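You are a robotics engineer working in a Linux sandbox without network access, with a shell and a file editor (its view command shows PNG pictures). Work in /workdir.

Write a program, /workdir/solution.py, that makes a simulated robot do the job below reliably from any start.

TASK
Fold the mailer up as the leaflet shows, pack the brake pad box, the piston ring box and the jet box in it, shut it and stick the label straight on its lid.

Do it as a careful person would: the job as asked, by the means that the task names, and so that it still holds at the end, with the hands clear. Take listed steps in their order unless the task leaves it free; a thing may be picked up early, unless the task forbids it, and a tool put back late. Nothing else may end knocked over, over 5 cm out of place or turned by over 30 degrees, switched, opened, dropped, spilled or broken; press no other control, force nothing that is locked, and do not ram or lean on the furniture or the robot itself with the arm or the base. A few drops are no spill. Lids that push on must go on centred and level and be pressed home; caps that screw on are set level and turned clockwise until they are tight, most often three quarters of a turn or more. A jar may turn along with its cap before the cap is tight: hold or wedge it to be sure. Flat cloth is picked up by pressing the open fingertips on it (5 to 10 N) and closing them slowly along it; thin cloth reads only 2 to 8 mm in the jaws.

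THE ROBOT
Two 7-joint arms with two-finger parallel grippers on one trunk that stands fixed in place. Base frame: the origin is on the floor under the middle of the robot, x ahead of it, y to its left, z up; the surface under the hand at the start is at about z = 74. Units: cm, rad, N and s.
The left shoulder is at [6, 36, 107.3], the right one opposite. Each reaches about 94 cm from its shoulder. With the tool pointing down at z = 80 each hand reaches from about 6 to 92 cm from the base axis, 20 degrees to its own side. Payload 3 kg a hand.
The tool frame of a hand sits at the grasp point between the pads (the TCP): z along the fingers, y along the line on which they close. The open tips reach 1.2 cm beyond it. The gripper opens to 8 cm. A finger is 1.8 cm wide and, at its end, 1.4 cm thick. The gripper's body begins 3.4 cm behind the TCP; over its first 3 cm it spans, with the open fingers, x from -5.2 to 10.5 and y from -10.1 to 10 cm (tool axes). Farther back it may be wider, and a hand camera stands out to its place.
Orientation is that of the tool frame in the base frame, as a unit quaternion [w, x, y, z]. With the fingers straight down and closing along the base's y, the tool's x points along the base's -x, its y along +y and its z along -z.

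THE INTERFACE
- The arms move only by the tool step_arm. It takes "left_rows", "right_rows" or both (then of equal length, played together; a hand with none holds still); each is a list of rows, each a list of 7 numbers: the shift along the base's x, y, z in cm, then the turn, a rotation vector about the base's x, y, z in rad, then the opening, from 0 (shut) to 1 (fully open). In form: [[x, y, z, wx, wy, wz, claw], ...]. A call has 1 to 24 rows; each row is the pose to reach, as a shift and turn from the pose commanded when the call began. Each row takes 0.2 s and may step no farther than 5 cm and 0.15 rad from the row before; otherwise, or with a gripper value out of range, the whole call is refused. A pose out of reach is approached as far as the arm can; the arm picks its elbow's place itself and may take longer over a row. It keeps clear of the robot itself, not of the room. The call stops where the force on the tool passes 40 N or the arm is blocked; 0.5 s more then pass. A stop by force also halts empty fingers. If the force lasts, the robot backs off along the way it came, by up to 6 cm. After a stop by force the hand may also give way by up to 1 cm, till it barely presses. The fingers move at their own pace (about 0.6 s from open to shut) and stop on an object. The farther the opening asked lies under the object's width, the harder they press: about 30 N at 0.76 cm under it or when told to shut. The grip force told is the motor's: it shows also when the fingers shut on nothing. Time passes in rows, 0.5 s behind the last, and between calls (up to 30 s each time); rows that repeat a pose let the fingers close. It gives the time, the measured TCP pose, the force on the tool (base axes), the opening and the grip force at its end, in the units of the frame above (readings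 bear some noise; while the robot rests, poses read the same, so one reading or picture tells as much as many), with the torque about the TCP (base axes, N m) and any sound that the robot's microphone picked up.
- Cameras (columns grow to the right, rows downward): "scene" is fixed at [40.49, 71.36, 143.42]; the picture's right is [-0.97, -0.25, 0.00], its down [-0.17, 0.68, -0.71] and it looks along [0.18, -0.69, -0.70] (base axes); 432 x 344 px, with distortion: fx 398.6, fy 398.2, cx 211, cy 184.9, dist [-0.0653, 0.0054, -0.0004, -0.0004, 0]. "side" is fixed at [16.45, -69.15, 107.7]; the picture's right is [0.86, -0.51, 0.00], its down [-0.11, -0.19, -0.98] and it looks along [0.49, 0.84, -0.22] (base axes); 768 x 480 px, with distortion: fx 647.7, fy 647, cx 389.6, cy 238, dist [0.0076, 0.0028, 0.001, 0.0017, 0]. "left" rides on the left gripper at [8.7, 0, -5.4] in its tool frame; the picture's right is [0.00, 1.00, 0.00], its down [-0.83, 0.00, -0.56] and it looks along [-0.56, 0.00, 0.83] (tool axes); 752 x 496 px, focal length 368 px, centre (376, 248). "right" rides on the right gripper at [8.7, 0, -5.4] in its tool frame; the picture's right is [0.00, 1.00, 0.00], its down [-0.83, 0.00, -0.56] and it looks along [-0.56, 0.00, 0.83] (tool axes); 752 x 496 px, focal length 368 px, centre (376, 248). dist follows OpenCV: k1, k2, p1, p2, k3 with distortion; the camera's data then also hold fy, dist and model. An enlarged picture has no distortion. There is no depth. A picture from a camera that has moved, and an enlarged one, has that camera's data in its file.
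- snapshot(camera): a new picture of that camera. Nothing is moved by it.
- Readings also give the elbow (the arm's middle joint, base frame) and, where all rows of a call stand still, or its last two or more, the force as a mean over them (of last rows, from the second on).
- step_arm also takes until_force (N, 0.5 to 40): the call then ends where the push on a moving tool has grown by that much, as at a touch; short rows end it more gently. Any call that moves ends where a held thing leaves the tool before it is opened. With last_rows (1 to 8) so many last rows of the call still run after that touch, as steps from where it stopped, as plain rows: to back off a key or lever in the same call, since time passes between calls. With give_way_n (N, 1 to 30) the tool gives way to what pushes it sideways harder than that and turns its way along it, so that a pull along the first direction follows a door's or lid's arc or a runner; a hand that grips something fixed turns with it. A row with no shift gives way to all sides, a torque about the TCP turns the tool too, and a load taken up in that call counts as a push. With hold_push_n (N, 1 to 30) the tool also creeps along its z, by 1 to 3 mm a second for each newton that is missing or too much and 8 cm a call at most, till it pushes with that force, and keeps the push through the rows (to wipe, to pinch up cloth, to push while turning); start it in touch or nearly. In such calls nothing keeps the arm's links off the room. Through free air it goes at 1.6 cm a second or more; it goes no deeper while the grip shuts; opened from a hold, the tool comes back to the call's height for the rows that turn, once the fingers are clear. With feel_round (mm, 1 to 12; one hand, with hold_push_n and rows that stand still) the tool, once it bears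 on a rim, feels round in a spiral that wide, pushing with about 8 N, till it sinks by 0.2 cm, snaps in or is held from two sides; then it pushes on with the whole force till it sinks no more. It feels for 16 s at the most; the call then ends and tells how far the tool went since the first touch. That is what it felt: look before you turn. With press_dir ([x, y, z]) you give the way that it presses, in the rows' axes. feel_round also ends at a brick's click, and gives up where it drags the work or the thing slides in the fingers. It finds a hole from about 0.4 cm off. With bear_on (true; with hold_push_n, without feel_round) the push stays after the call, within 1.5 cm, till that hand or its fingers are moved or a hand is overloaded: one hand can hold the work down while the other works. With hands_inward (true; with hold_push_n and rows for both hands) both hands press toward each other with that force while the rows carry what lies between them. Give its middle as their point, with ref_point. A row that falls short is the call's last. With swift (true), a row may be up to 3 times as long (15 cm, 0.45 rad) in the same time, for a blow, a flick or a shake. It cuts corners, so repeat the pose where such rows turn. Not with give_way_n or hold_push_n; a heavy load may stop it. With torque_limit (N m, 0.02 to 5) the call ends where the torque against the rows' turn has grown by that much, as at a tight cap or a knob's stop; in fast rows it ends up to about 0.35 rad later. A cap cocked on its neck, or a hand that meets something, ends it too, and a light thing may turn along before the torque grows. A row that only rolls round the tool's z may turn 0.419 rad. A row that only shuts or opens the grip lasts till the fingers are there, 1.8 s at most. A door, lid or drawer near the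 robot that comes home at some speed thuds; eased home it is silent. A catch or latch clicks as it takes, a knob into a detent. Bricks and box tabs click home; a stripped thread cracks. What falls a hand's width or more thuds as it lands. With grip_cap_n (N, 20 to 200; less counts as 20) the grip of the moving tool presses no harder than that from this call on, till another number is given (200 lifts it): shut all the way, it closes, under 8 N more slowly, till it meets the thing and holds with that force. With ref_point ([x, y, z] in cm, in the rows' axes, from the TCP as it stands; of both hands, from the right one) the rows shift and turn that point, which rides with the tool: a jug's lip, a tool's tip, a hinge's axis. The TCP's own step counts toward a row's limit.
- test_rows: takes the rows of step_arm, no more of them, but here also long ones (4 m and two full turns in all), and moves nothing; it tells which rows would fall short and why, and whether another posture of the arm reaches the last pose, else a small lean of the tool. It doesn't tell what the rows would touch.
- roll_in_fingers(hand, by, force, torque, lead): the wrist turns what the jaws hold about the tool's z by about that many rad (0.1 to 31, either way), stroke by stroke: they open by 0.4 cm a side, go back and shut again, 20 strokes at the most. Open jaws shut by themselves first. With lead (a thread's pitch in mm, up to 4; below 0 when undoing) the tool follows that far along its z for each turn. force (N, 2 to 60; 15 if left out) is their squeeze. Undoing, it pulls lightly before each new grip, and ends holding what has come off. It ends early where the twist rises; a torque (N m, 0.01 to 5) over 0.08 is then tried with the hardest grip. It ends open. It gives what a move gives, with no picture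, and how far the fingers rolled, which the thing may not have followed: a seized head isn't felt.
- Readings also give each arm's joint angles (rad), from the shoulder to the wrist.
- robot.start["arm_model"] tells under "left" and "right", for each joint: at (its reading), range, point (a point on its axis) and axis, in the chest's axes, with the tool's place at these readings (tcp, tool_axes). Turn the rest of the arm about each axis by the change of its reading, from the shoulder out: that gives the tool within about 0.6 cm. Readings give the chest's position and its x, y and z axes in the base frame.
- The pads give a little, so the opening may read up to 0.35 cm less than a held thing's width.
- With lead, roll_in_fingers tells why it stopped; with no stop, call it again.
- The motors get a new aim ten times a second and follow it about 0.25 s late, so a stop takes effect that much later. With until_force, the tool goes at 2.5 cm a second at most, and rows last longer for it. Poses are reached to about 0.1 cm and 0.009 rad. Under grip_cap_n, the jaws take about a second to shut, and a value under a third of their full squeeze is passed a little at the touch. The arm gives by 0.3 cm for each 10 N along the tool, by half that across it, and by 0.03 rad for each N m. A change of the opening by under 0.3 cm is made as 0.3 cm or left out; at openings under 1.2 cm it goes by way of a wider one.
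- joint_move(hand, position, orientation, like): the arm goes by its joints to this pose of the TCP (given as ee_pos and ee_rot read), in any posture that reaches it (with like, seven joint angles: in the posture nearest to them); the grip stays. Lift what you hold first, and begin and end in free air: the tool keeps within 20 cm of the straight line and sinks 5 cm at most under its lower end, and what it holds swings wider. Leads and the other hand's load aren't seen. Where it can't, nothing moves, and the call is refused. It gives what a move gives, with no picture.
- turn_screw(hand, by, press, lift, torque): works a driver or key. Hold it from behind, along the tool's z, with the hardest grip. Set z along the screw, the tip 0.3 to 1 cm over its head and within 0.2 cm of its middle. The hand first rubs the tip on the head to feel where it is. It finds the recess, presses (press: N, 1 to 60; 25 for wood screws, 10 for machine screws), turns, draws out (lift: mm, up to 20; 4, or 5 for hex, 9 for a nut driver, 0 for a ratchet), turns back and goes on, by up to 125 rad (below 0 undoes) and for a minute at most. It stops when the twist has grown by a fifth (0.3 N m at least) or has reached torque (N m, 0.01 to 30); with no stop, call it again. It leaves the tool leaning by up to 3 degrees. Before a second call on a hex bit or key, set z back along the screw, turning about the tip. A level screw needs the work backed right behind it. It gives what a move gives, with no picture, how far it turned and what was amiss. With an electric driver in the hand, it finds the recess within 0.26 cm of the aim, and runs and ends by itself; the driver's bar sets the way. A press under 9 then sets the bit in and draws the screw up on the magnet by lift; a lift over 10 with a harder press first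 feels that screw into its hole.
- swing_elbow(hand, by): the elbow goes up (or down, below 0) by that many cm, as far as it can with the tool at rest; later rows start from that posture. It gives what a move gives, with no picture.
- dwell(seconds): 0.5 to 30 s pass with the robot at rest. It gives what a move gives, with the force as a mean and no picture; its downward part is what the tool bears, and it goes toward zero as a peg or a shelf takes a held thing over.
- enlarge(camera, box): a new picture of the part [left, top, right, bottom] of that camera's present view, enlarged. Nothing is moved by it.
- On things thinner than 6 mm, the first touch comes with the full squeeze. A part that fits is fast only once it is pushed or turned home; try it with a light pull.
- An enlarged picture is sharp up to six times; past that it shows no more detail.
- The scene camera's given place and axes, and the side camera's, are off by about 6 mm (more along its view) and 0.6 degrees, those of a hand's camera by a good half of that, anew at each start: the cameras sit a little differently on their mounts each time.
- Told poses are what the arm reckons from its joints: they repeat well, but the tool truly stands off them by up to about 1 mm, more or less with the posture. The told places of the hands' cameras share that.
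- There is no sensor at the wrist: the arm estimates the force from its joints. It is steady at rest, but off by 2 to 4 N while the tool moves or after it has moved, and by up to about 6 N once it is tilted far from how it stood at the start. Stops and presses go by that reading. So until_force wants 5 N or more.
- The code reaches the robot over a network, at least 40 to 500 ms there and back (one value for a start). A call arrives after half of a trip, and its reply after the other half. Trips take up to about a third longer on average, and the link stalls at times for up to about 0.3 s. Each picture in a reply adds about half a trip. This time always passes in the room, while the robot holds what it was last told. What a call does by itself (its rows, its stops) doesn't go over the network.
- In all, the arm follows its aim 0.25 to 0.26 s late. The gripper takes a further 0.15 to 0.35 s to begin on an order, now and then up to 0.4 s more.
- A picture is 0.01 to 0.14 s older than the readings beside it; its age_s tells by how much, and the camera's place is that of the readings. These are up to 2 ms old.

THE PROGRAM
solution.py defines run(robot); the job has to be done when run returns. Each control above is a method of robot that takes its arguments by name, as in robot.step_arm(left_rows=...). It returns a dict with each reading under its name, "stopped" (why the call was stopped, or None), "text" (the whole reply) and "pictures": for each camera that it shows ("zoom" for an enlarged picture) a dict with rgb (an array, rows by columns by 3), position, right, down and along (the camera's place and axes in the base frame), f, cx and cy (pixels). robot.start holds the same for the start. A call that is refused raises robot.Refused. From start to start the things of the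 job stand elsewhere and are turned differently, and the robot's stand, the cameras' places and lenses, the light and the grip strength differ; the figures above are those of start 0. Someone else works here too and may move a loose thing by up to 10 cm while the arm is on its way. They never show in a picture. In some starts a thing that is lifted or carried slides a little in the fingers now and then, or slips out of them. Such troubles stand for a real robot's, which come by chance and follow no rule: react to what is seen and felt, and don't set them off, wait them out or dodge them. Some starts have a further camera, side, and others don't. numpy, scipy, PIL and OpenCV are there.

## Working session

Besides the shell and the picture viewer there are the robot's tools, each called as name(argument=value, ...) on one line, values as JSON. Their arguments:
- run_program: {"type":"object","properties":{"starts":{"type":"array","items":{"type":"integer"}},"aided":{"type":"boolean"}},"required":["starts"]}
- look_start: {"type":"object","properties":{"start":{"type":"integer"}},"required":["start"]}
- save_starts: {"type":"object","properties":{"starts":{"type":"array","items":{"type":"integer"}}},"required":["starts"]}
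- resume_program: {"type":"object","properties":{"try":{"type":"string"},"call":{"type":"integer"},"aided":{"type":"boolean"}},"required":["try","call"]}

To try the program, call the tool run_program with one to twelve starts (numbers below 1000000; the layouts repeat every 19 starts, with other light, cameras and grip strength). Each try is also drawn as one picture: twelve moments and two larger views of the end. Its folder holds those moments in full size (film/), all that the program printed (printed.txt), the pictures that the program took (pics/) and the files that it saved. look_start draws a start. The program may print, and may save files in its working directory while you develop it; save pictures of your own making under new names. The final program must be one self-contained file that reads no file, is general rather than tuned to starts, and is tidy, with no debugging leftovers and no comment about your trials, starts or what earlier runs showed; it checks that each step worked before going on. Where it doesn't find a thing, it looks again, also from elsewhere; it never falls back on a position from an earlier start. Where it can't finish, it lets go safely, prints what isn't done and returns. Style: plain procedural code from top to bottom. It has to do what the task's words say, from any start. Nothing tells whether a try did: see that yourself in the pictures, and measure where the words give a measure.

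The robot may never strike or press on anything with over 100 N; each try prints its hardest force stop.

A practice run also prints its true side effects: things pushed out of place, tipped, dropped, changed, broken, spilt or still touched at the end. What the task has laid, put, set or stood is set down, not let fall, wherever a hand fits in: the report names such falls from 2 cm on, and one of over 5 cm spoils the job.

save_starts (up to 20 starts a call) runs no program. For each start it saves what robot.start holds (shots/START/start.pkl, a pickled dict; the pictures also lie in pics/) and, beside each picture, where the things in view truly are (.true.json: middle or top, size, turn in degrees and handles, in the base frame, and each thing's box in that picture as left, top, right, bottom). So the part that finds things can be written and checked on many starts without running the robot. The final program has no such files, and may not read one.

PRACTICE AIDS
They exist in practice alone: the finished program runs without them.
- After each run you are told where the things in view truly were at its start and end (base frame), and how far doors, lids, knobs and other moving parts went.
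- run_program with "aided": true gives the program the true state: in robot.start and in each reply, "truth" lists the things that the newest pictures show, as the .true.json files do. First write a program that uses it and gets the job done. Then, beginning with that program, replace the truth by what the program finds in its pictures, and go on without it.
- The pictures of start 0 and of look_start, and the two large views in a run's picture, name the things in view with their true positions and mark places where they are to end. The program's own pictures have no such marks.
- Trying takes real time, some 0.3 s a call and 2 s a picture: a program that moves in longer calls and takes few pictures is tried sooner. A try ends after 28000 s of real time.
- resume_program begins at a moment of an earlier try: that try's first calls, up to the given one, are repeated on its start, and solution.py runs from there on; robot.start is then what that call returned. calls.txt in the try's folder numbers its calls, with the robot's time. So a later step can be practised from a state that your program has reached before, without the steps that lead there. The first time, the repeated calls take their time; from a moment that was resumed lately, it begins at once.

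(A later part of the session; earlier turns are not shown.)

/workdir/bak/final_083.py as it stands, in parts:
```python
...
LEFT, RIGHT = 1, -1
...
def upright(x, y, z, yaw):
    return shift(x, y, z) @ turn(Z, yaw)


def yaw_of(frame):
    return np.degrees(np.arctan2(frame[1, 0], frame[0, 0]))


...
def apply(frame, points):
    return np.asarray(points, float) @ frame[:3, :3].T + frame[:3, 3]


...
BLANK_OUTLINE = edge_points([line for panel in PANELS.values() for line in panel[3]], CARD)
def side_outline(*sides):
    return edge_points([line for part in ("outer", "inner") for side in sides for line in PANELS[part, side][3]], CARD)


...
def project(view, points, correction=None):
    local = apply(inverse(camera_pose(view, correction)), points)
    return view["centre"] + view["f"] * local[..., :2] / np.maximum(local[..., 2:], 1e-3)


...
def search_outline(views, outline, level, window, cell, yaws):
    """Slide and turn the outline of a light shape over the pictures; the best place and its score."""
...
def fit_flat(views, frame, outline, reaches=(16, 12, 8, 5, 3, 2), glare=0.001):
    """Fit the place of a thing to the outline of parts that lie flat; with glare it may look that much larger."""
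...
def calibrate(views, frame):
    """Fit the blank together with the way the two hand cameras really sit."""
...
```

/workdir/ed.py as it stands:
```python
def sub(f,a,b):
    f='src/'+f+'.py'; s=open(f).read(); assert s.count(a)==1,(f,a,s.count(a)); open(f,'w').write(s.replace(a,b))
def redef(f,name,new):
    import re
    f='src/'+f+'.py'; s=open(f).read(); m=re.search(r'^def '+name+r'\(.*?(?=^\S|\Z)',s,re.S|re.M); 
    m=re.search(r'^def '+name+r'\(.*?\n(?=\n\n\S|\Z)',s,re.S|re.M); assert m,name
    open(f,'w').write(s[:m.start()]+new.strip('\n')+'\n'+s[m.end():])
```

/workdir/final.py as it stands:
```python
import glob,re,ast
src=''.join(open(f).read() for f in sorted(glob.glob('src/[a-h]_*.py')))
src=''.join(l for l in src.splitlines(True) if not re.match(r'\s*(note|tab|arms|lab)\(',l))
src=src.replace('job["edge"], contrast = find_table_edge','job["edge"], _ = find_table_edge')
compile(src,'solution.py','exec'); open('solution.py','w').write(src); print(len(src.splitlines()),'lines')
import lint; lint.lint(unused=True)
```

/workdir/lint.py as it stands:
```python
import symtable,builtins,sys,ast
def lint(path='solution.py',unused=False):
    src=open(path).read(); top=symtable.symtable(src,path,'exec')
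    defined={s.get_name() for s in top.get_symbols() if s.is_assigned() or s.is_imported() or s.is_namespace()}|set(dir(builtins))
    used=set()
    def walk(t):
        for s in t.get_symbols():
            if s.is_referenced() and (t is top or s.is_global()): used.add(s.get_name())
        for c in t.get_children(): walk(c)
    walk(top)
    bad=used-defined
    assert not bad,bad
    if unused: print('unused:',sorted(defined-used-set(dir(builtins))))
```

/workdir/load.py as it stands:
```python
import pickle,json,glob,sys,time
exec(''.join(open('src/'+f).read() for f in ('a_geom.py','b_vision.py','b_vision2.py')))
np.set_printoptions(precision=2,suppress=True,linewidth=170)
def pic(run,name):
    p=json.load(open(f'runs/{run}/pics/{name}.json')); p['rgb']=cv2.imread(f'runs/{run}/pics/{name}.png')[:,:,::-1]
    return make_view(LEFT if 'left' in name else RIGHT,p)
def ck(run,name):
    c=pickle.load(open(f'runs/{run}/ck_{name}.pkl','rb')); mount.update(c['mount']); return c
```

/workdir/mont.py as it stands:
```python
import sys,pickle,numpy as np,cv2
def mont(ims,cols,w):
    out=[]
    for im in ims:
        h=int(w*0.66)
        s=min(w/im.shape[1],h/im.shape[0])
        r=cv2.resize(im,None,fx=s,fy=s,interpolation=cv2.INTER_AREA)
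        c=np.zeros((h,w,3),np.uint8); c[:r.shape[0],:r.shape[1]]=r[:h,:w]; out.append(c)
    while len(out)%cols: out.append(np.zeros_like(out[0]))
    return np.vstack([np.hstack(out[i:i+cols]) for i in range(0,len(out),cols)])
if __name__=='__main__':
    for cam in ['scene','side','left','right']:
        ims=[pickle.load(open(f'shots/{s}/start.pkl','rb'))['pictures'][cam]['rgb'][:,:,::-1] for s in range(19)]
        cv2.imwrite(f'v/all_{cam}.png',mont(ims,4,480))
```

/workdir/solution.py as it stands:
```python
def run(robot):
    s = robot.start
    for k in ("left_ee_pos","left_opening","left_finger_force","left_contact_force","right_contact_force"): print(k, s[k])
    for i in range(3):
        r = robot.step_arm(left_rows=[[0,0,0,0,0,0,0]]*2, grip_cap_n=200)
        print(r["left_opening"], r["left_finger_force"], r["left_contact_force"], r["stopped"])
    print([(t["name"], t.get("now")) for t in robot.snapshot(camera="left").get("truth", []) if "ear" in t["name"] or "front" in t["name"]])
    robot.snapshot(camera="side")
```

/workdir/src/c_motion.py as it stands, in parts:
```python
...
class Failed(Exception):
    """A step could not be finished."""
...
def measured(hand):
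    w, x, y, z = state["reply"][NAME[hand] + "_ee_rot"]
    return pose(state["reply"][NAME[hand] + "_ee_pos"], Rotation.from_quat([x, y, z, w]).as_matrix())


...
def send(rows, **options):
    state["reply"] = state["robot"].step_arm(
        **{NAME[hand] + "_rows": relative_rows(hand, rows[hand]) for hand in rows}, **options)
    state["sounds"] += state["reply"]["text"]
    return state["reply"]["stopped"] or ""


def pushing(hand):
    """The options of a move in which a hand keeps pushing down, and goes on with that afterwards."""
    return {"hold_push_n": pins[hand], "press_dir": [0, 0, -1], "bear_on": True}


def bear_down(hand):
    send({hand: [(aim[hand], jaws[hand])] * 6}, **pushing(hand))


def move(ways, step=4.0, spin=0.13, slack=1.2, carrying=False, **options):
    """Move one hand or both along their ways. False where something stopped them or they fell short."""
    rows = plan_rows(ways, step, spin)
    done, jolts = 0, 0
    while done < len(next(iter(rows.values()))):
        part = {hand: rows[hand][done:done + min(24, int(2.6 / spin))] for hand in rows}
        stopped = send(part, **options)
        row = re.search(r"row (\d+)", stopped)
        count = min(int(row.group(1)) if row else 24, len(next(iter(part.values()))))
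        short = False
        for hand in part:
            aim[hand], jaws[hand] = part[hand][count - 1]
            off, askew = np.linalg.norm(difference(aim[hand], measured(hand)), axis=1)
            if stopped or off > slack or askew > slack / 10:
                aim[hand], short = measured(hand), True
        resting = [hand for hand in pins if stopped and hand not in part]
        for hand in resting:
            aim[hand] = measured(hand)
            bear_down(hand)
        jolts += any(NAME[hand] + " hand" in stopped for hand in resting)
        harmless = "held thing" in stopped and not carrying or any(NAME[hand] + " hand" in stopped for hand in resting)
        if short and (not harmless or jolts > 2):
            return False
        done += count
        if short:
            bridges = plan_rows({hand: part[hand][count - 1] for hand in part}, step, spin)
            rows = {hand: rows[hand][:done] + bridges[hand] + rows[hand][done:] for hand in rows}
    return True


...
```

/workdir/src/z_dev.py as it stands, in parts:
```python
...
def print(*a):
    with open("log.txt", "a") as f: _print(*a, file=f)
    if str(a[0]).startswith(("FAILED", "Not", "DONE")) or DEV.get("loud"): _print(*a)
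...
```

resume_program(try="083_start103", call=94, aided=true)

```text
start 103: the program ran to its end; ended at 234 s after 5 calls; force stops 0; side effects: parcel front is still touched; parcel left front ear is still touched; parcel right back ear is still touched; picture: runs/084_start103/film.png
truly, at the start (base frame, cm): mailer middle [45.6, -2.4, 74.1], turned -100.0 degrees; brake pad box middle [70.9, 18.4, 74.9], turned -85.0 degrees; mailer inside top [45.9, -2.5, 74.3], turned -100.0 degrees; piston ring box middle [78.8, 4.7, 74.8], turned 106.0 degrees; jet box middle [85.4, 19.1, 74.8], turned -116.0 degrees; label middle [68.5, -32.8, 81.5], turned -121.0 degrees; mailer left inner wall middle [49.2, 18.4, 74.1], turned to 0.0 degrees (shut 90.0, open 0.0); mailer left back ear middle [57.1, 8.0, 74.1], turned to 0.0 degrees (shut 90.0, open 0.0); mailer left wall top middle [48.5, 14.6, 74.1], turned to 0.0 degrees (shut 90.0, open 0.0); mailer left outer wall middle [47.9, 10.8, 74.1], turned to 0.0 degrees (shut 90.0, open 0.0); mailer left lid wing middle [66.5, 5.5, 74.1], turned to 0.0 degrees (shut 90.0, open 0.0); mailer right back ear middle [52.9, -16.1, 74.1], turned to 0.0 degrees (shut 90.0, open 0.0); mailer left front ear middle [38.2, 11.3, 74.1], turned to -0.0 degrees (shut 90.0, open 0.0); mailer right wall top middle [42.6, -19.4, 74.1], turned to 0.0 degrees (shut 90.0, open 0.0); mailer right outer wall middle [43.3, -15.6, 74.1], turned to 0.0 degrees (shut 90.0, open 0.0); mailer right inner wall middle [41.9, -23.2, 74.1], turned to 0.0 degrees (shut 90.0, open 0.0)
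truly, at the end (base frame, cm): mailer middle [43.2, -6.3, 74.2], turned -92.0 degrees; brake pad box middle [70.9, 18.4, 74.9], turned -85.0 degrees; mailer inside top [43.6, -6.3, 74.3], turned -92.0 degrees; piston ring box middle [78.8, 4.7, 74.8], turned 106.0 degrees; jet box middle [85.4, 19.1, 74.8], turned -116.0 degrees; label middle [68.5, -32.8, 81.5], turned -121.0 degrees; mailer right wall top middle [42.6, -23.6, 74.2], turned to 0.0 degrees (shut 90.0, open 0.0); mailer right outer wall middle [42.7, -19.7, 74.2], turned to 0.0 degrees (shut 90.0, open 0.0); mailer left front ear middle [37.7, 0.7, 77.6], turned to 172.0 degrees (shut 90.0, open 0.0); mailer right inner wall middle [42.4, -27.4, 74.2], turned to 0.0 degrees (shut 90.0, open 0.0); mailer right back ear middle [50.6, -18.8, 77.1], turned to -0.8 degrees (shut 90.0, open 0.0); mailer left outer wall middle [43.7, 7.1, 74.2], turned to -0.0 degrees (shut 90.0, open 0.0); mailer right front ear middle [35.5, -18.0, 77.6], turned to -24.0 degrees (shut 90.0, open 0.0); mailer front wall middle [37.0, -6.1, 77.7], turned to 89.9 degrees (shut 90.0, open 0.0); mailer left wall top middle [43.8, 11.0, 74.2], turned to 0.8 degrees (shut 90.0, open 0.0); mailer left inner wall middle [43.9, 14.8, 74.3], turned to 0.9 degrees (shut 90.0, open 0.0)
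truly, parts that move: mailer left inner wall turns from 90 (shut) to 0 (open) degrees: 0 at the start, 0 to 1.1 on the way, 0.9 at the end; mailer left back ear turns from 90 (shut) to 0 (open) degrees: 0 at the start, 0 to 1.4 on the way, 0.4 at the end; mailer left wall top turns from 90 (shut) to 0 (open) degrees: 0 at the start, -0.3 to 1 on the way, 0.8 at the end; mailer left outer wall turns from 90 (shut) to 0 (open) degrees: 0 at the start, -0.2 to 0.1 on the way, -0 at the end; mailer left lid wing turns from 90 (shut) to 0 (open) degrees: 0 at the start, 0 to 1.2 on the way, 1.2 at the end; mailer right back ear turns from 90 (shut) to 0 (open) degrees: 0 at the start, -0.8 to 0.1 on the way, -0.8 at the end; mailer left front ear turns from 90 (shut) to 0 (open) degrees: -0 at the start, -45 to 172 on the way, 172 at the end; mailer right wall top turns from 90 (shut) to 0 (open) degrees: 0 at the start, -0.3 to 4.6 on the way, 0 at the end
left_ee_pos [37.39, 4.03, 78.64]
left_opening 1.33
left_finger_force 1.6
left_contact_force [1.8, -0.1, -1.1]
right_contact_force [1.4, -0.3, -0.2]
0.26 33.4 [0.3, 1.2, -0.6] None
0.26 33.1 [0.4, 1.3, -0.6] None
0.26 32.8 [0.4, 1.3, -0.6] None
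[('mailer left front ear', 172.0), ('mailer right back ear', -0.8), ('mailer right front ear', -24.0), ('mailer front wall', 89.9)]
```

```bash
cd /workdir && cp bak/final_083.py solution.py && cat > /tmp/t.py <<'E'
exec(open('load.py').read())
run='083_start103'
views=[pic(run,n) for n in '003_left 004_right 007_left 008_right 010_left 011_right'.split()]
frame,_=search_outline(views[2:],BLANK_OUTLINE,74.0,((0,110),(-60,60)),0.4,range(-44,45,2))
box,share=calibrate(views,frame); print(box[:3,3],yaw_of(box),share)
ims=[]
for n,hand in (('078_right',RIGHT),('089_left',LEFT)):
    v=pic(run,n); print(n,v['told'][:3,3])
    o=side_outline(hand)
    window=[(m-42,m+42) for m in (43,-5)]
    f,_=search_outline([v],o,74.0,window,0.3,np.arange(-20,21,2)); f,s=fit_flat([v],f,o); print(' search',f[:3,3],yaw_of(f),s)
    for y in (-2.5,-3,-4,-5):
        g,s=fit_flat([v],upright(43.1,y,74,-2),o); print('  from',y,g[:3,3],round(yaw_of(g),1),round(s,2))
    im=np.ascontiguousarray(v['rgb'][:,:,::-1]).astype(np.uint8)
    for p in project(v,apply(f,o[0])): cv2.circle(im,tuple(int(q) for q in p),1,(0,255,0),-1)
    ims.append(im)
cv2.imwrite('v/a.png',np.hstack(ims))
E
python3 /tmp/t.py; sed -n 55,76p runs/083_start103/calls.txt | tr '\n' ';'
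```

```text
[45.57 -2.48 74.06] -9.83131557653706 0.9659090909090909
078_right [ 42.95 -30.85 106.49]
 search [43.31 -2.93 74.  ] -0.22669818824797972 1.0
  from -2.5 [43.31 -2.93 74.  ] -0.2 1.0
  from -3 [43.31 -2.93 74.  ] -0.2 1.0
  from -4 [43.32 -2.93 74.  ] -0.3 1.0
  from -5 [43.32 -2.93 74.  ] -0.2 1.0
089_left [ 43.5   25.32 106.43]
 search [43.33 -2.76 74.  ] -0.2653936706973152 1.0
  from -2.5 [43.32 -2.76 74.  ] -0.3 1.0
  from -3 [43.32 -2.76 74.  ] -0.3 1.0
  from -4 [43.32 -2.76 74.  ] -0.3 1.0
  from -5 [43.32 -2.76 74.  ] -0.3 1.0
55 114.1 s step_arm;56 115.4 s step_arm;57 116.3 s step_arm;58 118.7 s step_arm;59 120.6 s step_arm;60 123.7 s step_arm;61 126.4 s step_arm;62 126.6 s snapshot;63 128.7 s step_arm;64 130.0 s step_arm;65 130.9 s step_arm;66 133.4 s step_arm;67 135.3 s step_arm;68 137.2 s step_arm;69 138.7 s step_arm;70 141.0 s step_arm;71 141.2 s snapshot;72 144.6 s step_arm;73 146.3 s step_arm;74 151.0 s step_arm;75 153.5 s step_arm;76 182.2 s dwell;
```

View /workdir/v/a.png

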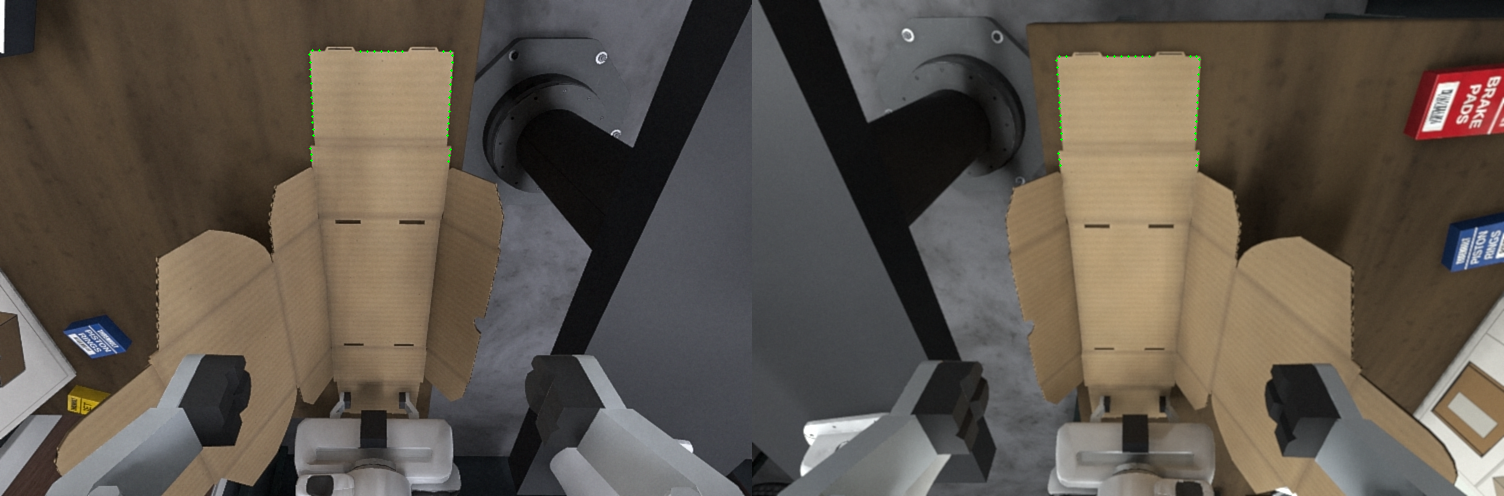

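```bash
cd /workdir && cat > solution.py <<'E'
def run(robot):
    s = robot.start
    print(s["text"][:1500].split("truth")[0])
    print([(t["name"], t["centre"]) for t in robot.snapshot(camera="scene").get("truth", []) if t["name"]=="mailer"])
E
sed -n 1,100p runs/083_start103/calls.txt | sed -n 60,72p | tr '\n' ';'
```

```text
60 123.7 s step_arm;61 126.4 s step_arm;62 126.6 s snapshot;63 128.7 s step_arm;64 130.0 s step_arm;65 130.9 s step_arm;66 133.4 s step_arm;67 135.3 s step_arm;68 137.2 s step_arm;69 138.7 s step_arm;70 141.0 s step_arm;71 141.2 s snapshot;72 144.6 s step_arm;
```

resume_program(try="083_start103", call=75, aided=true)

```text
start 103: the program ran to its end; ended at 154 s after 1 calls; force stops 0; side effects: parcel front is still touched; parcel right inner is still touched; picture: runs/085_start103/film.png
truly, at the start (base frame, cm): mailer middle [45.6, -2.4, 74.1], turned -100.0 degrees; brake pad box middle [70.9, 18.4, 74.9], turned -85.0 degrees; mailer inside top [45.9, -2.5, 74.3], turned -100.0 degrees; piston ring box middle [78.8, 4.7, 74.8], turned 106.0 degrees; jet box middle [85.4, 19.1, 74.8], turned -116.0 degrees; label middle [68.5, -32.8, 81.5], turned -121.0 degrees; mailer left inner wall middle [49.2, 18.4, 74.1], turned to 0.0 degrees (shut 90.0, open 0.0); mailer left back ear middle [57.1, 8.0, 74.1], turned to 0.0 degrees (shut 90.0, open 0.0); mailer left wall top middle [48.5, 14.6, 74.1], turned to 0.0 degrees (shut 90.0, open 0.0); mailer left outer wall middle [47.9, 10.8, 74.1], turned to 0.0 degrees (shut 90.0, open 0.0); mailer left lid wing middle [66.5, 5.5, 74.1], turned to 0.0 degrees (shut 90.0, open 0.0); mailer right back ear middle [52.9, -16.1, 74.1], turned to 0.0 degrees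 (shut 90.0, open 0.0); mailer left front ear middle [38.2, 11.3, 74.1], turned to -0.0 degrees (shut 90.0, open 0.0); mailer right wall top middle [42.6, -19.4, 74.1], turned to 0.0 degrees (shut 90.0, open 0.0); mailer right outer wall middle [43.3, -15.6, 74.1], turned to 0.0 degrees (shut 90.0, open 0.0); mailer right inner wall middle [41.9, -23.2, 74.1], turned to 0.0 degrees (shut 90.0, open 0.0)
truly, at the end (base frame, cm): mailer middle [43.8, -2.7, 74.1], turned -91.0 degrees; brake pad box middle [70.9, 18.4, 74.9], turned -85.0 degrees; mailer inside top [44.2, -2.8, 74.3], turned -91.0 degrees; piston ring box middle [78.8, 4.7, 74.8], turned 106.0 degrees; jet box middle [85.4, 19.1, 74.8], turned -116.0 degrees; label middle [68.5, -32.8, 81.5], turned -121.0 degrees; mailer right inner wall middle [43.3, -23.9, 74.1], turned to 0.3 degrees (shut 90.0, open 0.0); mailer right wall top middle [43.4, -20.0, 74.1], turned to -0.3 degrees (shut 90.0, open 0.0); mailer front wall middle [40.6, -2.7, 76.1], turned to 146.9 degrees (shut 90.0, open 0.0); mailer right outer wall middle [43.5, -16.1, 74.1], turned to 0.0 degrees (shut 90.0, open 0.0); mailer left front ear middle [40.3, 9.4, 76.8], turned to -20.9 degrees (shut 90.0, open 0.0); mailer right front ear middle [39.7, -14.7, 76.8], turned to -20.9 degrees (shut 90.0, open 0.0); mailer left outer wall middle [44.1, 10.6, 74.2], turned to 0.1 degrees (shut 90.0, open 0.0); mailer right back ear middle [51.2, -15.2, 77.2], turned to 0.1 degrees (shut 90.0, open 0.0); mailer back wall middle [51.6, -2.9, 77.3], turned to 62.9 degrees (shut 90.0, open 0.0); mailer left back ear middle [51.8, 9.3, 77.2], turned to 0.4 degrees (shut 90.0, open 0.0)
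truly, parts that move: mailer left inner wall turns from 90 (shut) to 0 (open) degrees: 0 at the start, 0 to 0.3 on the way, 0.3 at the end; mailer left back ear turns from 90 (shut) to 0 (open) degrees: 0 at the start, 0 to 1.4 on the way, 0.4 at the end; mailer left wall top turns from 90 (shut) to 0 (open) degrees: 0 at the start, -0.3 to 0.2 on the way, -0.3 at the end; mailer left outer wall turns from 90 (shut) to 0 (open) degrees: 0 at the start, -0.1 to 0.1 on the way, 0.1 at the end; mailer left lid wing turns from 90 (shut) to 0 (open) degrees: 0 at the start, 0 to 1.2 on the way, 1.2 at the end; mailer right back ear turns from 90 (shut) to 0 (open) degrees: 0 at the start, 0 to 0.1 on the way, 0.1 at the end; mailer left front ear turns from 90 (shut) to 0 (open) degrees: -0 at the start, -20.9 to 0.2 on the way, -20.9 at the end; mailer right wall top turns from 90 (shut) to 0 (open) degrees: 0 at the start, -0.3 to 0 on the way, -0.3 at the end
clock: 153.5
left_ee_pos: [41.03, 2.75, 78.33]
left_ee_rot: [0.003, 0.006, 1.0, -0.001]
left_contact_force: [-10.4, 3.5, 23.9]
left_wrist_torque: [0.17, -0.05, -0.06]
left_opening: 0.0
left_finger_force: 26.0
left_joint angles: [0.201, 0.469, 0.469, 2.398, -0.6, 0.374, 1.178]
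left_elbow: [25.7, 28.2, 132.11]
right_ee_pos: [44.06, -22.56, 75.5]
right_ee_rot: [0.001, -0.699, 0.716, -0.001]
right_contact_force: [0.4, -0.6, 21.5]
right_still pressing with: 22
right_wrist_torque: [-0.05, 0.4, -0.5]
right_opening: 7.02
right_finger_force: 0.4
right_joint angles: [0.047, 0.4, 0.176, 2.63, -0.532, 0.134, -0.808]
right_elbow: [25.71, -33.6, 133.2]
left joints allow a turn about the tool's z of: [5.236, -2.094]
chest position: [-0.08, -0.0, 107.29]
chest axes: [[1.0, 0.0, 0.0009], [0.0, 1.0, -0.0002], [-0.0009, 0.0002, 1.0]]
[('mailer', [43.8, -2.7, 74.1])]
```

resume_program(try="083_start103", call=80, aided=true)

```text
start 103: the program ran to its end; ended at 193 s after 1 calls; force stops 0; side effects: parcel right inner is still touched; picture: runs/086_start103/film.png
truly, at the start (base frame, cm): mailer middle [45.6, -2.4, 74.1], turned -100.0 degrees; brake pad box middle [70.9, 18.4, 74.9], turned -85.0 degrees; mailer inside top [45.9, -2.5, 74.3], turned -100.0 degrees; piston ring box middle [78.8, 4.7, 74.8], turned 106.0 degrees; jet box middle [85.4, 19.1, 74.8], turned -116.0 degrees; label middle [68.5, -32.8, 81.5], turned -121.0 degrees; mailer left inner wall middle [49.2, 18.4, 74.1], turned to 0.0 degrees (shut 90.0, open 0.0); mailer left back ear middle [57.1, 8.0, 74.1], turned to 0.0 degrees (shut 90.0, open 0.0); mailer left wall top middle [48.5, 14.6, 74.1], turned to 0.0 degrees (shut 90.0, open 0.0); mailer left outer wall middle [47.9, 10.8, 74.1], turned to 0.0 degrees (shut 90.0, open 0.0); mailer left lid wing middle [66.5, 5.5, 74.1], turned to 0.0 degrees (shut 90.0, open 0.0); mailer right back ear middle [52.9, -16.1, 74.1], turned to 0.0 degrees (shut 90.0, open 0.0); mailer left front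 ear middle [38.2, 11.3, 74.1], turned to -0.0 degrees (shut 90.0, open 0.0); mailer right wall top middle [42.6, -19.4, 74.1], turned to 0.0 degrees (shut 90.0, open 0.0); mailer right outer wall middle [43.3, -15.6, 74.1], turned to 0.0 degrees (shut 90.0, open 0.0); mailer right inner wall middle [41.9, -23.2, 74.1], turned to 0.0 degrees (shut 90.0, open 0.0)
truly, at the end (base frame, cm): mailer middle [43.8, -2.7, 74.2], turned -91.0 degrees; brake pad box middle [70.9, 18.4, 74.9], turned -85.0 degrees; mailer inside top [44.2, -2.8, 74.3], turned -91.0 degrees; piston ring box middle [78.8, 4.7, 74.8], turned 106.0 degrees; jet box middle [85.4, 19.1, 74.8], turned -116.0 degrees; label middle [68.5, -32.8, 81.5], turned -121.0 degrees; mailer right inner wall middle [43.3, -23.9, 74.1], turned to 0.3 degrees (shut 90.0, open 0.0); mailer right wall top middle [43.4, -20.0, 74.1], turned to -0.3 degrees (shut 90.0, open 0.0); mailer right outer wall middle [43.5, -16.1, 74.2], turned to 0.0 degrees (shut 90.0, open 0.0); mailer right back ear middle [51.2, -15.2, 77.2], turned to 0.1 degrees (shut 90.0, open 0.0); mailer right front ear middle [36.3, -14.6, 77.6], turned to -24.0 degrees (shut 90.0, open 0.0); mailer right lid wing middle [55.6, -14.4, 85.8], turned to 0.3 degrees (shut 90.0, open 0.0); mailer front wall middle [37.7, -2.6, 77.7], turned to 91.1 degrees (shut 90.0, open 0.0); mailer back wall middle [51.6, -2.9, 77.3], turned to 62.9 degrees (shut 90.0, open 0.0); mailer lid middle [55.9, -3.1, 85.8], turned to -0.1 degrees (shut 90.0, open 0.0); label feeder middle [72.0, -34.8, 77.7], turned -121.0 degrees
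truly, parts that move: mailer left inner wall turns from 90 (shut) to 0 (open) degrees: 0 at the start, 0 to 0 on the way, 0 at the end; mailer left back ear turns from 90 (shut) to 0 (open) degrees: 0 at the start, 0 to 0.4 on the way, 0.4 at the end; mailer left wall top turns from 90 (shut) to 0 (open) degrees: 0 at the start, -0.3 to 0 on the way, -0.3 at the end; mailer left outer wall turns from 90 (shut) to 0 (open) degrees: 0 at the start, 0 to 0.1 on the way, 0.1 at the end; mailer left lid wing turns from 90 (shut) to 0 (open) degrees: 0 at the start, 0 to 0 on the way, 0 at the end; mailer right back ear turns from 90 (shut) to 0 (open) degrees: 0 at the start, 0 to 0.1 on the way, 0.1 at the end; mailer left front ear turns from 90 (shut) to 0 (open) degrees: -0 at the start, -45 to -0 on the way, -24 at the end; mailer right wall top turns from 90 (shut) to 0 (open) degrees: 0 at the start, -0.3 to 0 on the way, -0.3 at the end
clock: 192.3
left_ee_pos: [41.47, 24.25, 108.05]
left_ee_rot: [0.003, 0.708, 0.706, 0.0]
left_contact_force: [-0.8, -1.5, -1.0]
left_wrist_torque: [0.35, -0.18, -0.1]
left_opening: 8.01
left_finger_force: 0.1
left_joint angles: [0.321, -0.552, -0.003, 2.587, 0.0, 1.101, -1.253]
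left_elbow: [-3.0, 39.0, 138.51]
right_ee_pos: [44.06, -22.56, 75.5]
right_ee_rot: [0.001, -0.699, 0.715, -0.001]
right_contact_force: [-1.2, -0.8, 22.9]
right_still pressing with: 22
right_wrist_torque: [-0.05, 0.37, -0.46]
right_opening: 7.02
right_finger_force: 0.3
right_joint angles: [0.047, 0.4, 0.176, 2.63, -0.534, 0.134, -0.81]
right_elbow: [25.71, -33.6, 133.3]
chest position: [-0.02, 0.03, 107.29]
chest axes: [[1.0, -0.0001, 0.0004], [0.0001, 1.0, -0.0002], [-0.0004, 0.0002, 1.0]]
[('mailer', [43.8, -2.7, 74.2])]
```

```bash
cd /workdir && cat > solution.py <<'E'
def run(robot):
    s = robot.start
    print([l for l in s["text"].split("truth")[0].split("\n") if l and not any(w in l for w in ("chest","joint","elbow","torque","ee_rot","finger_force"))])
    robot.snapshot(camera="side"); robot.snapshot(camera="right"); robot.snapshot(camera="left")
E
```

```text
(no output)
```

resume_program(try="083_start103", call=88, aided=true)

```text
start 103: the program ran to its end; ended at 212 s after 3 calls; force stops 0; side effects: parcel left front ear is still touched; parcel right side is still touched; parcel right roll is still touched; parcel right inner is still touched; parcel front is still touched; picture: runs/087_start103/film.png
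truly, at the start (base frame, cm): mailer middle [45.6, -2.4, 74.1], turned -100.0 degrees; brake pad box middle [70.9, 18.4, 74.9], turned -85.0 degrees; mailer inside top [45.9, -2.5, 74.3], turned -100.0 degrees; piston ring box middle [78.8, 4.7, 74.8], turned 106.0 degrees; jet box middle [85.4, 19.1, 74.8], turned -116.0 degrees; label middle [68.5, -32.8, 81.5], turned -121.0 degrees; mailer left inner wall middle [49.2, 18.4, 74.1], turned to 0.0 degrees (shut 90.0, open 0.0); mailer left back ear middle [57.1, 8.0, 74.1], turned to 0.0 degrees (shut 90.0, open 0.0); mailer left wall top middle [48.5, 14.6, 74.1], turned to 0.0 degrees (shut 90.0, open 0.0); mailer left outer wall middle [47.9, 10.8, 74.1], turned to 0.0 degrees (shut 90.0, open 0.0); mailer left lid wing middle [66.5, 5.5, 74.1], turned to 0.0 degrees (shut 90.0, open 0.0); mailer right back ear middle [52.9, -16.1, 74.1], turned to 0.0 degrees (shut 90.0, open 0.0); mailer left front ear middle [38.2, 11.3, 74.1], turned to -0.0 degrees (shut 90.0, open 0.0); mailer right wall top middle [42.6, -19.4, 74.1], turned to 0.0 degrees (shut 90.0, open 0.0); mailer right outer wall middle [43.3, -15.6, 74.1], turned to 0.0 degrees (shut 90.0, open 0.0); mailer right inner wall middle [41.9, -23.2, 74.1], turned to 0.0 degrees (shut 90.0, open 0.0)
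truly, at the end (base frame, cm): mailer middle [43.7, -4.9, 74.1], turned -95.0 degrees; brake pad box middle [70.9, 18.4, 74.9], turned -85.0 degrees; mailer inside top [44.1, -4.9, 74.3], turned -95.0 degrees; piston ring box middle [78.8, 4.7, 74.8], turned 106.0 degrees; jet box middle [85.4, 19.1, 74.8], turned -116.0 degrees; label middle [68.5, -32.8, 81.5], turned -121.0 degrees; mailer left front ear middle [39.8, 3.6, 78.0], turned to 119.3 degrees (shut 90.0, open 0.0); mailer right wall top middle [42.2, -22.1, 74.1], turned to -0.0 degrees (shut 90.0, open 0.0); mailer right inner wall middle [41.8, -25.9, 74.2], turned to 0.0 degrees (shut 90.0, open 0.0); mailer right outer wall middle [42.5, -18.2, 74.1], turned to -0.0 degrees (shut 90.0, open 0.0); mailer right back ear middle [50.3, -17.8, 77.2], turned to 0.1 degrees (shut 90.0, open 0.0); mailer left outer wall middle [44.9, 8.5, 74.2], turned to 0.0 degrees (shut 90.0, open 0.0); mailer front wall middle [36.7, -4.3, 77.6], turned to 76.1 degrees (shut 90.0, open 0.0); mailer left wall top middle [45.2, 12.3, 74.2], turned to -0.3 degrees (shut 90.0, open 0.0); mailer right front ear middle [34.6, -16.2, 77.2], turned to -24.0 degrees (shut 90.0, open 0.0); mailer left back ear middle [52.4, 6.6, 77.2], turned to 0.4 degrees (shut 90.0, open 0.0)
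truly, parts that move: mailer left inner wall turns from 90 (shut) to 0 (open) degrees: 0 at the start, 0 to 0.3 on the way, 0.3 at the end; mailer left back ear turns from 90 (shut) to 0 (open) degrees: 0 at the start, 0 to 0.4 on the way, 0.4 at the end; mailer left wall top turns from 90 (shut) to 0 (open) degrees: 0 at the start, -0.3 to 0 on the way, -0.3 at the end; mailer left outer wall turns from 90 (shut) to 0 (open) degrees: 0 at the start, 0 to 0.1 on the way, 0 at the end; mailer left lid wing turns from 90 (shut) to 0 (open) degrees: 0 at the start, 0 to 0 on the way, 0 at the end; mailer right back ear turns from 90 (shut) to 0 (open) degrees: 0 at the start, 0 to 0.1 on the way, 0.1 at the end; mailer left front ear turns from 90 (shut) to 0 (open) degrees: -0 at the start, -24 to 119.3 on the way, 119.3 at the end; mailer right wall top turns from 90 (shut) to 0 (open) degrees: 0 at the start, -0.3 to 0 on the way, -0 at the end
['clock: 210.7', 'left_ee_pos: [39.58, 3.65, 78.61]', 'left_contact_force: [0.2, 0.5, 0.5]', 'left_opening: 1.0', 'right_ee_pos: [44.04, -22.5, 75.54]', 'right_contact_force: [0.1, -0.4, 1.1]', 'right_opening: 7.0']
```

resume_program(try="083_start103", call=82, aided=true)

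```text
start 103: the program ran to its end; ended at 199 s after 3 calls; force stops 0; side effects: parcel right inner is still touched; picture: runs/088_start103/film.png
truly, at the start (base frame, cm): mailer middle [45.6, -2.4, 74.1], turned -100.0 degrees; brake pad box middle [70.9, 18.4, 74.9], turned -85.0 degrees; mailer inside top [45.9, -2.5, 74.3], turned -100.0 degrees; piston ring box middle [78.8, 4.7, 74.8], turned 106.0 degrees; jet box middle [85.4, 19.1, 74.8], turned -116.0 degrees; label middle [68.5, -32.8, 81.5], turned -121.0 degrees; mailer left inner wall middle [49.2, 18.4, 74.1], turned to 0.0 degrees (shut 90.0, open 0.0); mailer left back ear middle [57.1, 8.0, 74.1], turned to 0.0 degrees (shut 90.0, open 0.0); mailer left wall top middle [48.5, 14.6, 74.1], turned to 0.0 degrees (shut 90.0, open 0.0); mailer left outer wall middle [47.9, 10.8, 74.1], turned to 0.0 degrees (shut 90.0, open 0.0); mailer left lid wing middle [66.5, 5.5, 74.1], turned to 0.0 degrees (shut 90.0, open 0.0); mailer right back ear middle [52.9, -16.1, 74.1], turned to 0.0 degrees (shut 90.0, open 0.0); mailer left front ear middle [38.2, 11.3, 74.1], turned to -0.0 degrees (shut 90.0, open 0.0); mailer right wall top middle [42.6, -19.4, 74.1], turned to 0.0 degrees (shut 90.0, open 0.0); mailer right outer wall middle [43.3, -15.6, 74.1], turned to 0.0 degrees (shut 90.0, open 0.0); mailer right inner wall middle [41.9, -23.2, 74.1], turned to 0.0 degrees (shut 90.0, open 0.0)
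truly, at the end (base frame, cm): mailer middle [43.8, -2.7, 74.2], turned -91.0 degrees; brake pad box middle [70.9, 18.4, 74.9], turned -85.0 degrees; mailer inside top [44.2, -2.8, 74.3], turned -91.0 degrees; piston ring box middle [78.8, 4.7, 74.8], turned 106.0 degrees; jet box middle [85.4, 19.1, 74.8], turned -116.0 degrees; label middle [68.5, -32.8, 81.5], turned -121.0 degrees; mailer right inner wall middle [43.3, -23.9, 74.1], turned to 0.3 degrees (shut 90.0, open 0.0); mailer right wall top middle [43.4, -20.0, 74.1], turned to -0.3 degrees (shut 90.0, open 0.0); mailer right outer wall middle [43.5, -16.1, 74.2], turned to 0.0 degrees (shut 90.0, open 0.0); mailer left front ear middle [36.9, 9.4, 77.6], turned to -24.0 degrees (shut 90.0, open 0.0); mailer right back ear middle [51.2, -15.2, 77.2], turned to 0.1 degrees (shut 90.0, open 0.0); mailer right front ear middle [36.3, -14.6, 77.6], turned to -24.0 degrees (shut 90.0, open 0.0); mailer left outer wall middle [44.1, 10.6, 74.2], turned to 0.1 degrees (shut 90.0, open 0.0); mailer left wall top middle [44.2, 14.5, 74.2], turned to -0.3 degrees (shut 90.0, open 0.0); mailer front wall middle [37.7, -2.6, 77.7], turned to 91.1 degrees (shut 90.0, open 0.0); mailer left inner wall middle [44.3, 18.4, 74.2], turned to 0.3 degrees (shut 90.0, open 0.0)
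truly, parts that move: mailer left inner wall turns from 90 (shut) to 0 (open) degrees: 0 at the start, 0 to 0.3 on the way, 0.3 at the end; mailer left back ear turns from 90 (shut) to 0 (open) degrees: 0 at the start, 0 to 0 on the way, 0 at the end; mailer left wall top turns from 90 (shut) to 0 (open) degrees: 0 at the start, -0.3 to 0 on the way, -0.3 at the end; mailer left outer wall turns from 90 (shut) to 0 (open) degrees: 0 at the start, 0 to 0.1 on the way, 0.1 at the end; mailer left lid wing turns from 90 (shut) to 0 (open) degrees: 0 at the start, 0 to 0 on the way, 0 at the end; mailer right back ear turns from 90 (shut) to 0 (open) degrees: 0 at the start, 0 to 0.1 on the way, 0.1 at the end; mailer left front ear turns from 90 (shut) to 0 (open) degrees: -0 at the start, -24 to -0 on the way, -24 at the end; mailer right wall top turns from 90 (shut) to 0 (open) degrees: 0 at the start, -0.3 to 0 on the way, -0.3 at the end
['clock: 197.9', 'left_ee_pos: [36.18, 10.68, 87.59]', 'left_contact_force: [1.0, -1.4, -0.6]', 'left_opening: 7.0', 'right_ee_pos: [44.06, -22.56, 75.5]', 'right_contact_force: [-2.3, -0.3, 23.6]', 'right_still pressing with: 22', 'right_opening: 7.02']
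```

resume_program(try="083_start103", call=85, aided=true)

```text
start 103: the program ran to its end; ended at 204 s after 3 calls; force stops 0; side effects: parcel left front ear is still touched; parcel right inner is still touched; picture: runs/089_start103/film.png
truly, at the start (base frame, cm): mailer middle [45.6, -2.4, 74.1], turned -100.0 degrees; brake pad box middle [70.9, 18.4, 74.9], turned -85.0 degrees; mailer inside top [45.9, -2.5, 74.3], turned -100.0 degrees; piston ring box middle [78.8, 4.7, 74.8], turned 106.0 degrees; jet box middle [85.4, 19.1, 74.8], turned -116.0 degrees; label middle [68.5, -32.8, 81.5], turned -121.0 degrees; mailer left inner wall middle [49.2, 18.4, 74.1], turned to 0.0 degrees (shut 90.0, open 0.0); mailer left back ear middle [57.1, 8.0, 74.1], turned to 0.0 degrees (shut 90.0, open 0.0); mailer left wall top middle [48.5, 14.6, 74.1], turned to 0.0 degrees (shut 90.0, open 0.0); mailer left outer wall middle [47.9, 10.8, 74.1], turned to 0.0 degrees (shut 90.0, open 0.0); mailer left lid wing middle [66.5, 5.5, 74.1], turned to 0.0 degrees (shut 90.0, open 0.0); mailer right back ear middle [52.9, -16.1, 74.1], turned to 0.0 degrees (shut 90.0, open 0.0); mailer left front ear middle [38.2, 11.3, 74.1], turned to -0.0 degrees (shut 90.0, open 0.0); mailer right wall top middle [42.6, -19.4, 74.1], turned to 0.0 degrees (shut 90.0, open 0.0); mailer right outer wall middle [43.3, -15.6, 74.1], turned to 0.0 degrees (shut 90.0, open 0.0); mailer right inner wall middle [41.9, -23.2, 74.1], turned to 0.0 degrees (shut 90.0, open 0.0)
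truly, at the end (base frame, cm): mailer middle [43.4, -2.7, 74.1], turned -91.0 degrees; brake pad box middle [70.9, 18.4, 74.9], turned -85.0 degrees; piston ring box middle [78.8, 4.7, 74.8], turned 106.0 degrees; jet box middle [85.4, 19.1, 74.8], turned -116.0 degrees; label middle [68.5, -32.8, 81.5], turned -121.0 degrees; mailer left front ear middle [37.7, 9.6, 77.6], turned to 10.6 degrees (shut 90.0, open 0.0); mailer right inner wall middle [43.2, -23.8, 74.1], turned to 0.1 degrees (shut 90.0, open 0.0); mailer right wall top middle [43.2, -20.0, 74.2], turned to -0.2 degrees (shut 90.0, open 0.0); mailer right outer wall middle [43.3, -16.1, 74.2], turned to 0.0 degrees (shut 90.0, open 0.0); mailer left outer wall middle [43.5, 10.7, 74.2], turned to 0.1 degrees (shut 90.0, open 0.0); mailer left wall top middle [43.5, 14.6, 74.2], turned to -0.3 degrees (shut 90.0, open 0.0); mailer right back ear middle [51.0, -15.0, 77.2], turned to 0.1 degrees (shut 90.0, open 0.0); mailer left inner wall middle [43.6, 18.4, 74.2], turned to 0.3 degrees (shut 90.0, open 0.0); mailer right front ear middle [35.8, -14.6, 77.5], turned to -24.0 degrees (shut 90.0, open 0.0); mailer front wall middle [37.1, -2.6, 77.7], turned to 87.3 degrees (shut 90.0, open 0.0); mailer left back ear middle [51.2, 9.5, 77.2], turned to 0.4 degrees (shut 90.0, open 0.0)
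truly, parts that move: mailer left inner wall turns from 90 (shut) to 0 (open) degrees: 0 at the start, 0 to 0.3 on the way, 0.3 at the end; mailer left back ear turns from 90 (shut) to 0 (open) degrees: 0 at the start, 0 to 0.4 on the way, 0.4 at the end; mailer left wall top turns from 90 (shut) to 0 (open) degrees: 0 at the start, -0.3 to 0 on the way, -0.3 at the end; mailer left outer wall turns from 90 (shut) to 0 (open) degrees: 0 at the start, 0 to 0.1 on the way, 0.1 at the end; mailer left lid wing turns from 90 (shut) to 0 (open) degrees: 0 at the start, 0 to 0 on the way, 0 at the end; mailer right back ear turns from 90 (shut) to 0 (open) degrees: 0 at the start, 0 to 0.1 on the way, 0.1 at the end; mailer left front ear turns from 90 (shut) to 0 (open) degrees: -0 at the start, -24 to 10.6 on the way, 10.6 at the end; mailer right wall top turns from 90 (shut) to 0 (open) degrees: 0 at the start, -0.3 to 0 on the way, -0.2 at the end
['clock: 202.6', 'left_ee_pos: [37.85, 10.64, 78.6]', 'left_contact_force: [0.6, -2.1, -1.0]', 'left_opening: 0.97', 'right_ee_pos: [44.02, -22.49, 75.53]', 'right_contact_force: [0.2, 0.2, 0.8]', 'right_opening: 7.0', 'stopped in row 1 (left hand): the held thing left the tool; the commanded pose is now the measured one']
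```

```bash
cd /workdir && cat > solution.py <<'E'
def run(robot):
    s = robot.start
    print([l for l in s["text"].split("truth")[0].split("\n") if l and not any(w in l for w in ("chest","joint","elbow","torque","ee_rot","finger_force"))])
    for i in range(3):
        s = robot.step_arm(right_rows=[[0,0,0,0,0,0,7/8]]*6, hold_push_n=22, press_dir=[0,0,-1], bear_on=True)
        print([l for l in s["text"].split("truth")[0].split("\n") if l and not any(w in l for w in ("chest","joint","elbow","torque","ee_rot","finger_force"))], [k for k in s if "press" in k])
    s = robot.dwell(seconds=0.5); print([k for k in s if "press" in k])
    s = robot.snapshot(camera="left"); print([k for k in s if "press" in k])
E
```

```text
(no output)
```

resume_program(try="083_start103", call=86)

```text
start 103: the program ran to its end; ended at 211 s after 5 calls; force stops 0; side effects: parcel left front ear is still touched; parcel right inner is still touched; picture: runs/090_start103/film.png
truly, at the start (base frame, cm): mailer middle [45.6, -2.4, 74.1], turned -100.0 degrees; brake pad box middle [70.9, 18.4, 74.9], turned -85.0 degrees; mailer inside top [45.9, -2.5, 74.3], turned -100.0 degrees; piston ring box middle [78.8, 4.7, 74.8], turned 106.0 degrees; jet box middle [85.4, 19.1, 74.8], turned -116.0 degrees; label middle [68.5, -32.8, 81.5], turned -121.0 degrees; mailer left inner wall middle [49.2, 18.4, 74.1], turned to 0.0 degrees (shut 90.0, open 0.0); mailer left back ear middle [57.1, 8.0, 74.1], turned to 0.0 degrees (shut 90.0, open 0.0); mailer left wall top middle [48.5, 14.6, 74.1], turned to 0.0 degrees (shut 90.0, open 0.0); mailer left outer wall middle [47.9, 10.8, 74.1], turned to 0.0 degrees (shut 90.0, open 0.0); mailer left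 lid wing middle [66.5, 5.5, 74.1], turned to 0.0 degrees (shut 90.0, open 0.0); mailer right back ear middle [52.9, -16.1, 74.1], turned to 0.0 degrees (shut 90.0, open 0.0); mailer left front ear middle [38.2, 11.3, 74.1], turned to -0.0 degrees (shut 90.0, open 0.0); mailer right wall top middle [42.6, -19.4, 74.1], turned to 0.0 degrees (shut 90.0, open 0.0); mailer right outer wall middle [43.3, -15.6, 74.1], turned to 0.0 degrees (shut 90.0, open 0.0); mailer right inner wall middle [41.9, -23.2, 74.1], turned to 0.0 degrees (shut 90.0, open 0.0)
truly, at the end (base frame, cm): mailer middle [43.3, -2.6, 74.2], turned -91.0 degrees; brake pad box middle [70.9, 18.4, 74.9], turned -85.0 degrees; piston ring box middle [78.8, 4.7, 74.8], turned 106.0 degrees; jet box middle [85.4, 19.1, 74.8], turned -116.0 degrees; label middle [68.5, -32.8, 81.5], turned -121.0 degrees; mailer left front ear middle [37.6, 9.6, 77.6], turned to 10.1 degrees (shut 90.0, open 0.0); mailer right inner wall middle [43.1, -23.7, 74.1], turned to 0.3 degrees (shut 90.0, open 0.0); mailer right wall top middle [43.1, -19.9, 74.1], turned to -0.2 degrees (shut 90.0, open 0.0); mailer right outer wall middle [43.2, -16.0, 74.2], turned to 0.0 degrees (shut 90.0, open 0.0); mailer left outer wall middle [43.4, 10.8, 74.2], turned to 0.1 degrees (shut 90.0, open 0.0); mailer left wall top middle [43.5, 14.6, 74.2], turned to -0.3 degrees (shut 90.0, open 0.0); mailer right back ear middle [50.9, -15.0, 77.2], turned to 0.1 degrees (shut 90.0, open 0.0); mailer left inner wall middle [43.5, 18.5, 74.2], turned to 0.3 degrees (shut 90.0, open 0.0); mailer right front ear middle [35.8, -14.6, 77.5], turned to -24.0 degrees (shut 90.0, open 0.0); mailer front wall middle [37.0, -2.6, 77.7], turned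 to 87.4 degrees (shut 90.0, open 0.0); mailer left back ear middle [51.1, 9.5, 77.2], turned to 0.4 degrees (shut 90.0, open 0.0)
truly, parts that move: mailer left inner wall turns from 90 (shut) to 0 (open) degrees: 0 at the start, 0 to 0.3 on the way, 0.3 at the end; mailer left back ear turns from 90 (shut) to 0 (open) degrees: 0 at the start, 0 to 0.4 on the way, 0.4 at the end; mailer left wall top turns from 90 (shut) to 0 (open) degrees: 0 at the start, -0.3 to 0 on the way, -0.3 at the end; mailer left outer wall turns from 90 (shut) to 0 (open) degrees: 0 at the start, 0 to 0.1 on the way, 0.1 at the end; mailer left lid wing turns from 90 (shut) to 0 (open) degrees: 0 at the start, 0 to 0 on the way, 0 at the end; mailer right back ear turns from 90 (shut) to 0 (open) degrees: 0 at the start, 0 to 0.1 on the way, 0.1 at the end; mailer left front ear turns from 90 (shut) to 0 (open) degrees: -0 at the start, -0 to 10.5 on the way, 10.1 at the end; mailer right wall top turns from 90 (shut) to 0 (open) degrees: 0 at the start, -0.2 to 0 on the way, -0.2 at the end
['clock: 204.2', 'left_ee_pos: [37.77, 10.67, 78.59]', 'left_contact_force: [1.1, -2.5, -1.5]', 'left_opening: 0.99', 'right_ee_pos: [44.04, -22.49, 75.54]', 'right_contact_force: [-0.1, 0.2, 0.1]', 'right_opening: 7.0']
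['clock: 206.1', 'left_ee_pos: [37.74, 10.68, 78.6]', 'left_contact_force: [1.1, -2.6, -1.4]', 'left_mean force: [1.13, -2.65, -1.46]', 'left_opening: 0.99', 'right_ee_pos: [44.05, -22.49, 75.5]', 'right_contact_force: [-4.6, -2.6, 23.5]', 'right_mean force: [-3.96, -2.46, 20.7]', 'right_still pressing with: 22', 'right_opening: 7.04'] ['right_still pressing with']
['clock: 208.0', 'left_ee_pos: [37.74, 10.68, 78.6]', 'left_contact_force: [1.1, -2.5, -1.4]', 'left_mean force: [1.1, -2.54, -1.44]', 'left_opening: 0.99', 'right_ee_pos: [44.05, -22.49, 75.5]', 'right_contact_force: [-4.4, -2.7, 23.5]', 'right_mean force: [-4.23, -2.62, 22.27]', 'right_still pressing with: 22', 'right_opening: 7.04'] ['right_still pressing with']
['clock: 209.9', 'left_ee_pos: [37.74, 10.68, 78.6]', 'left_contact_force: [1.1, -2.4, -1.4]', 'left_mean force: [1.12, -2.46, -1.42]', 'left_opening: 0.99', 'right_ee_pos: [44.05, -22.49, 75.5]', 'right_contact_force: [-4.5, -2.8, 23.4]', 'right_mean force: [-4.22, -2.62, 22.24]', 'right_still pressing with: 22', 'right_opening: 7.04'] ['right_still pressing with']
['right_still pressing with']
[]
```

```bash
cd /workdir && cat > /tmp/e.py <<'E'
exec(open('ed.py').read())
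redef('c_motion','bear_down','''def still_pressing(hand):
    return NAME[hand] + "_still pressing with" in state["reply"]


def bear_down(hand):
    """Make a hand push down and stay so; a stop of either hand ends a push, so it may have to be asked again."""
    for _ in range(4):
        send({hand: [(aim[hand], jaws[hand])] * 6}, **pushing(hand))
        if still_pressing(hand):
            return
        aim[hand] = measured(hand)
    raise Failed("a hand could not keep the work pressed down")
''')
sub('c_motion','''        resting = [hand for hand in pins if stopped and hand not in part]
''','''        resting = [hand for hand in pins if hand not in part and (stopped or not still_pressing(hand))]
''')
E
python3 /tmp/e.py && python3 final.py && cp solution.py bak/final_091.py && cat > /tmp/m.py <<'E'
import sys,glob; sys.path.insert(0,'/workdir')
from mont import *
ims=[]
for d in sorted(glob.glob('runs/%s_start*'%sys.argv[1])):
    f=sorted(glob.glob(d+'/pics/*_left.png'))[-1]
    im=cv2.imread(f)[20:330,150:620].copy(); cv2.putText(im,d[9:],(5,25),0,0.9,(0,255,255),2); ims.append(im)
cv2.imwrite('v/a.png',mont(ims,4,400))
E
cp /tmp/m.py endpics.py; python3 endpics.py 083
```

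```text
1767 lines
unused: ['run']
```

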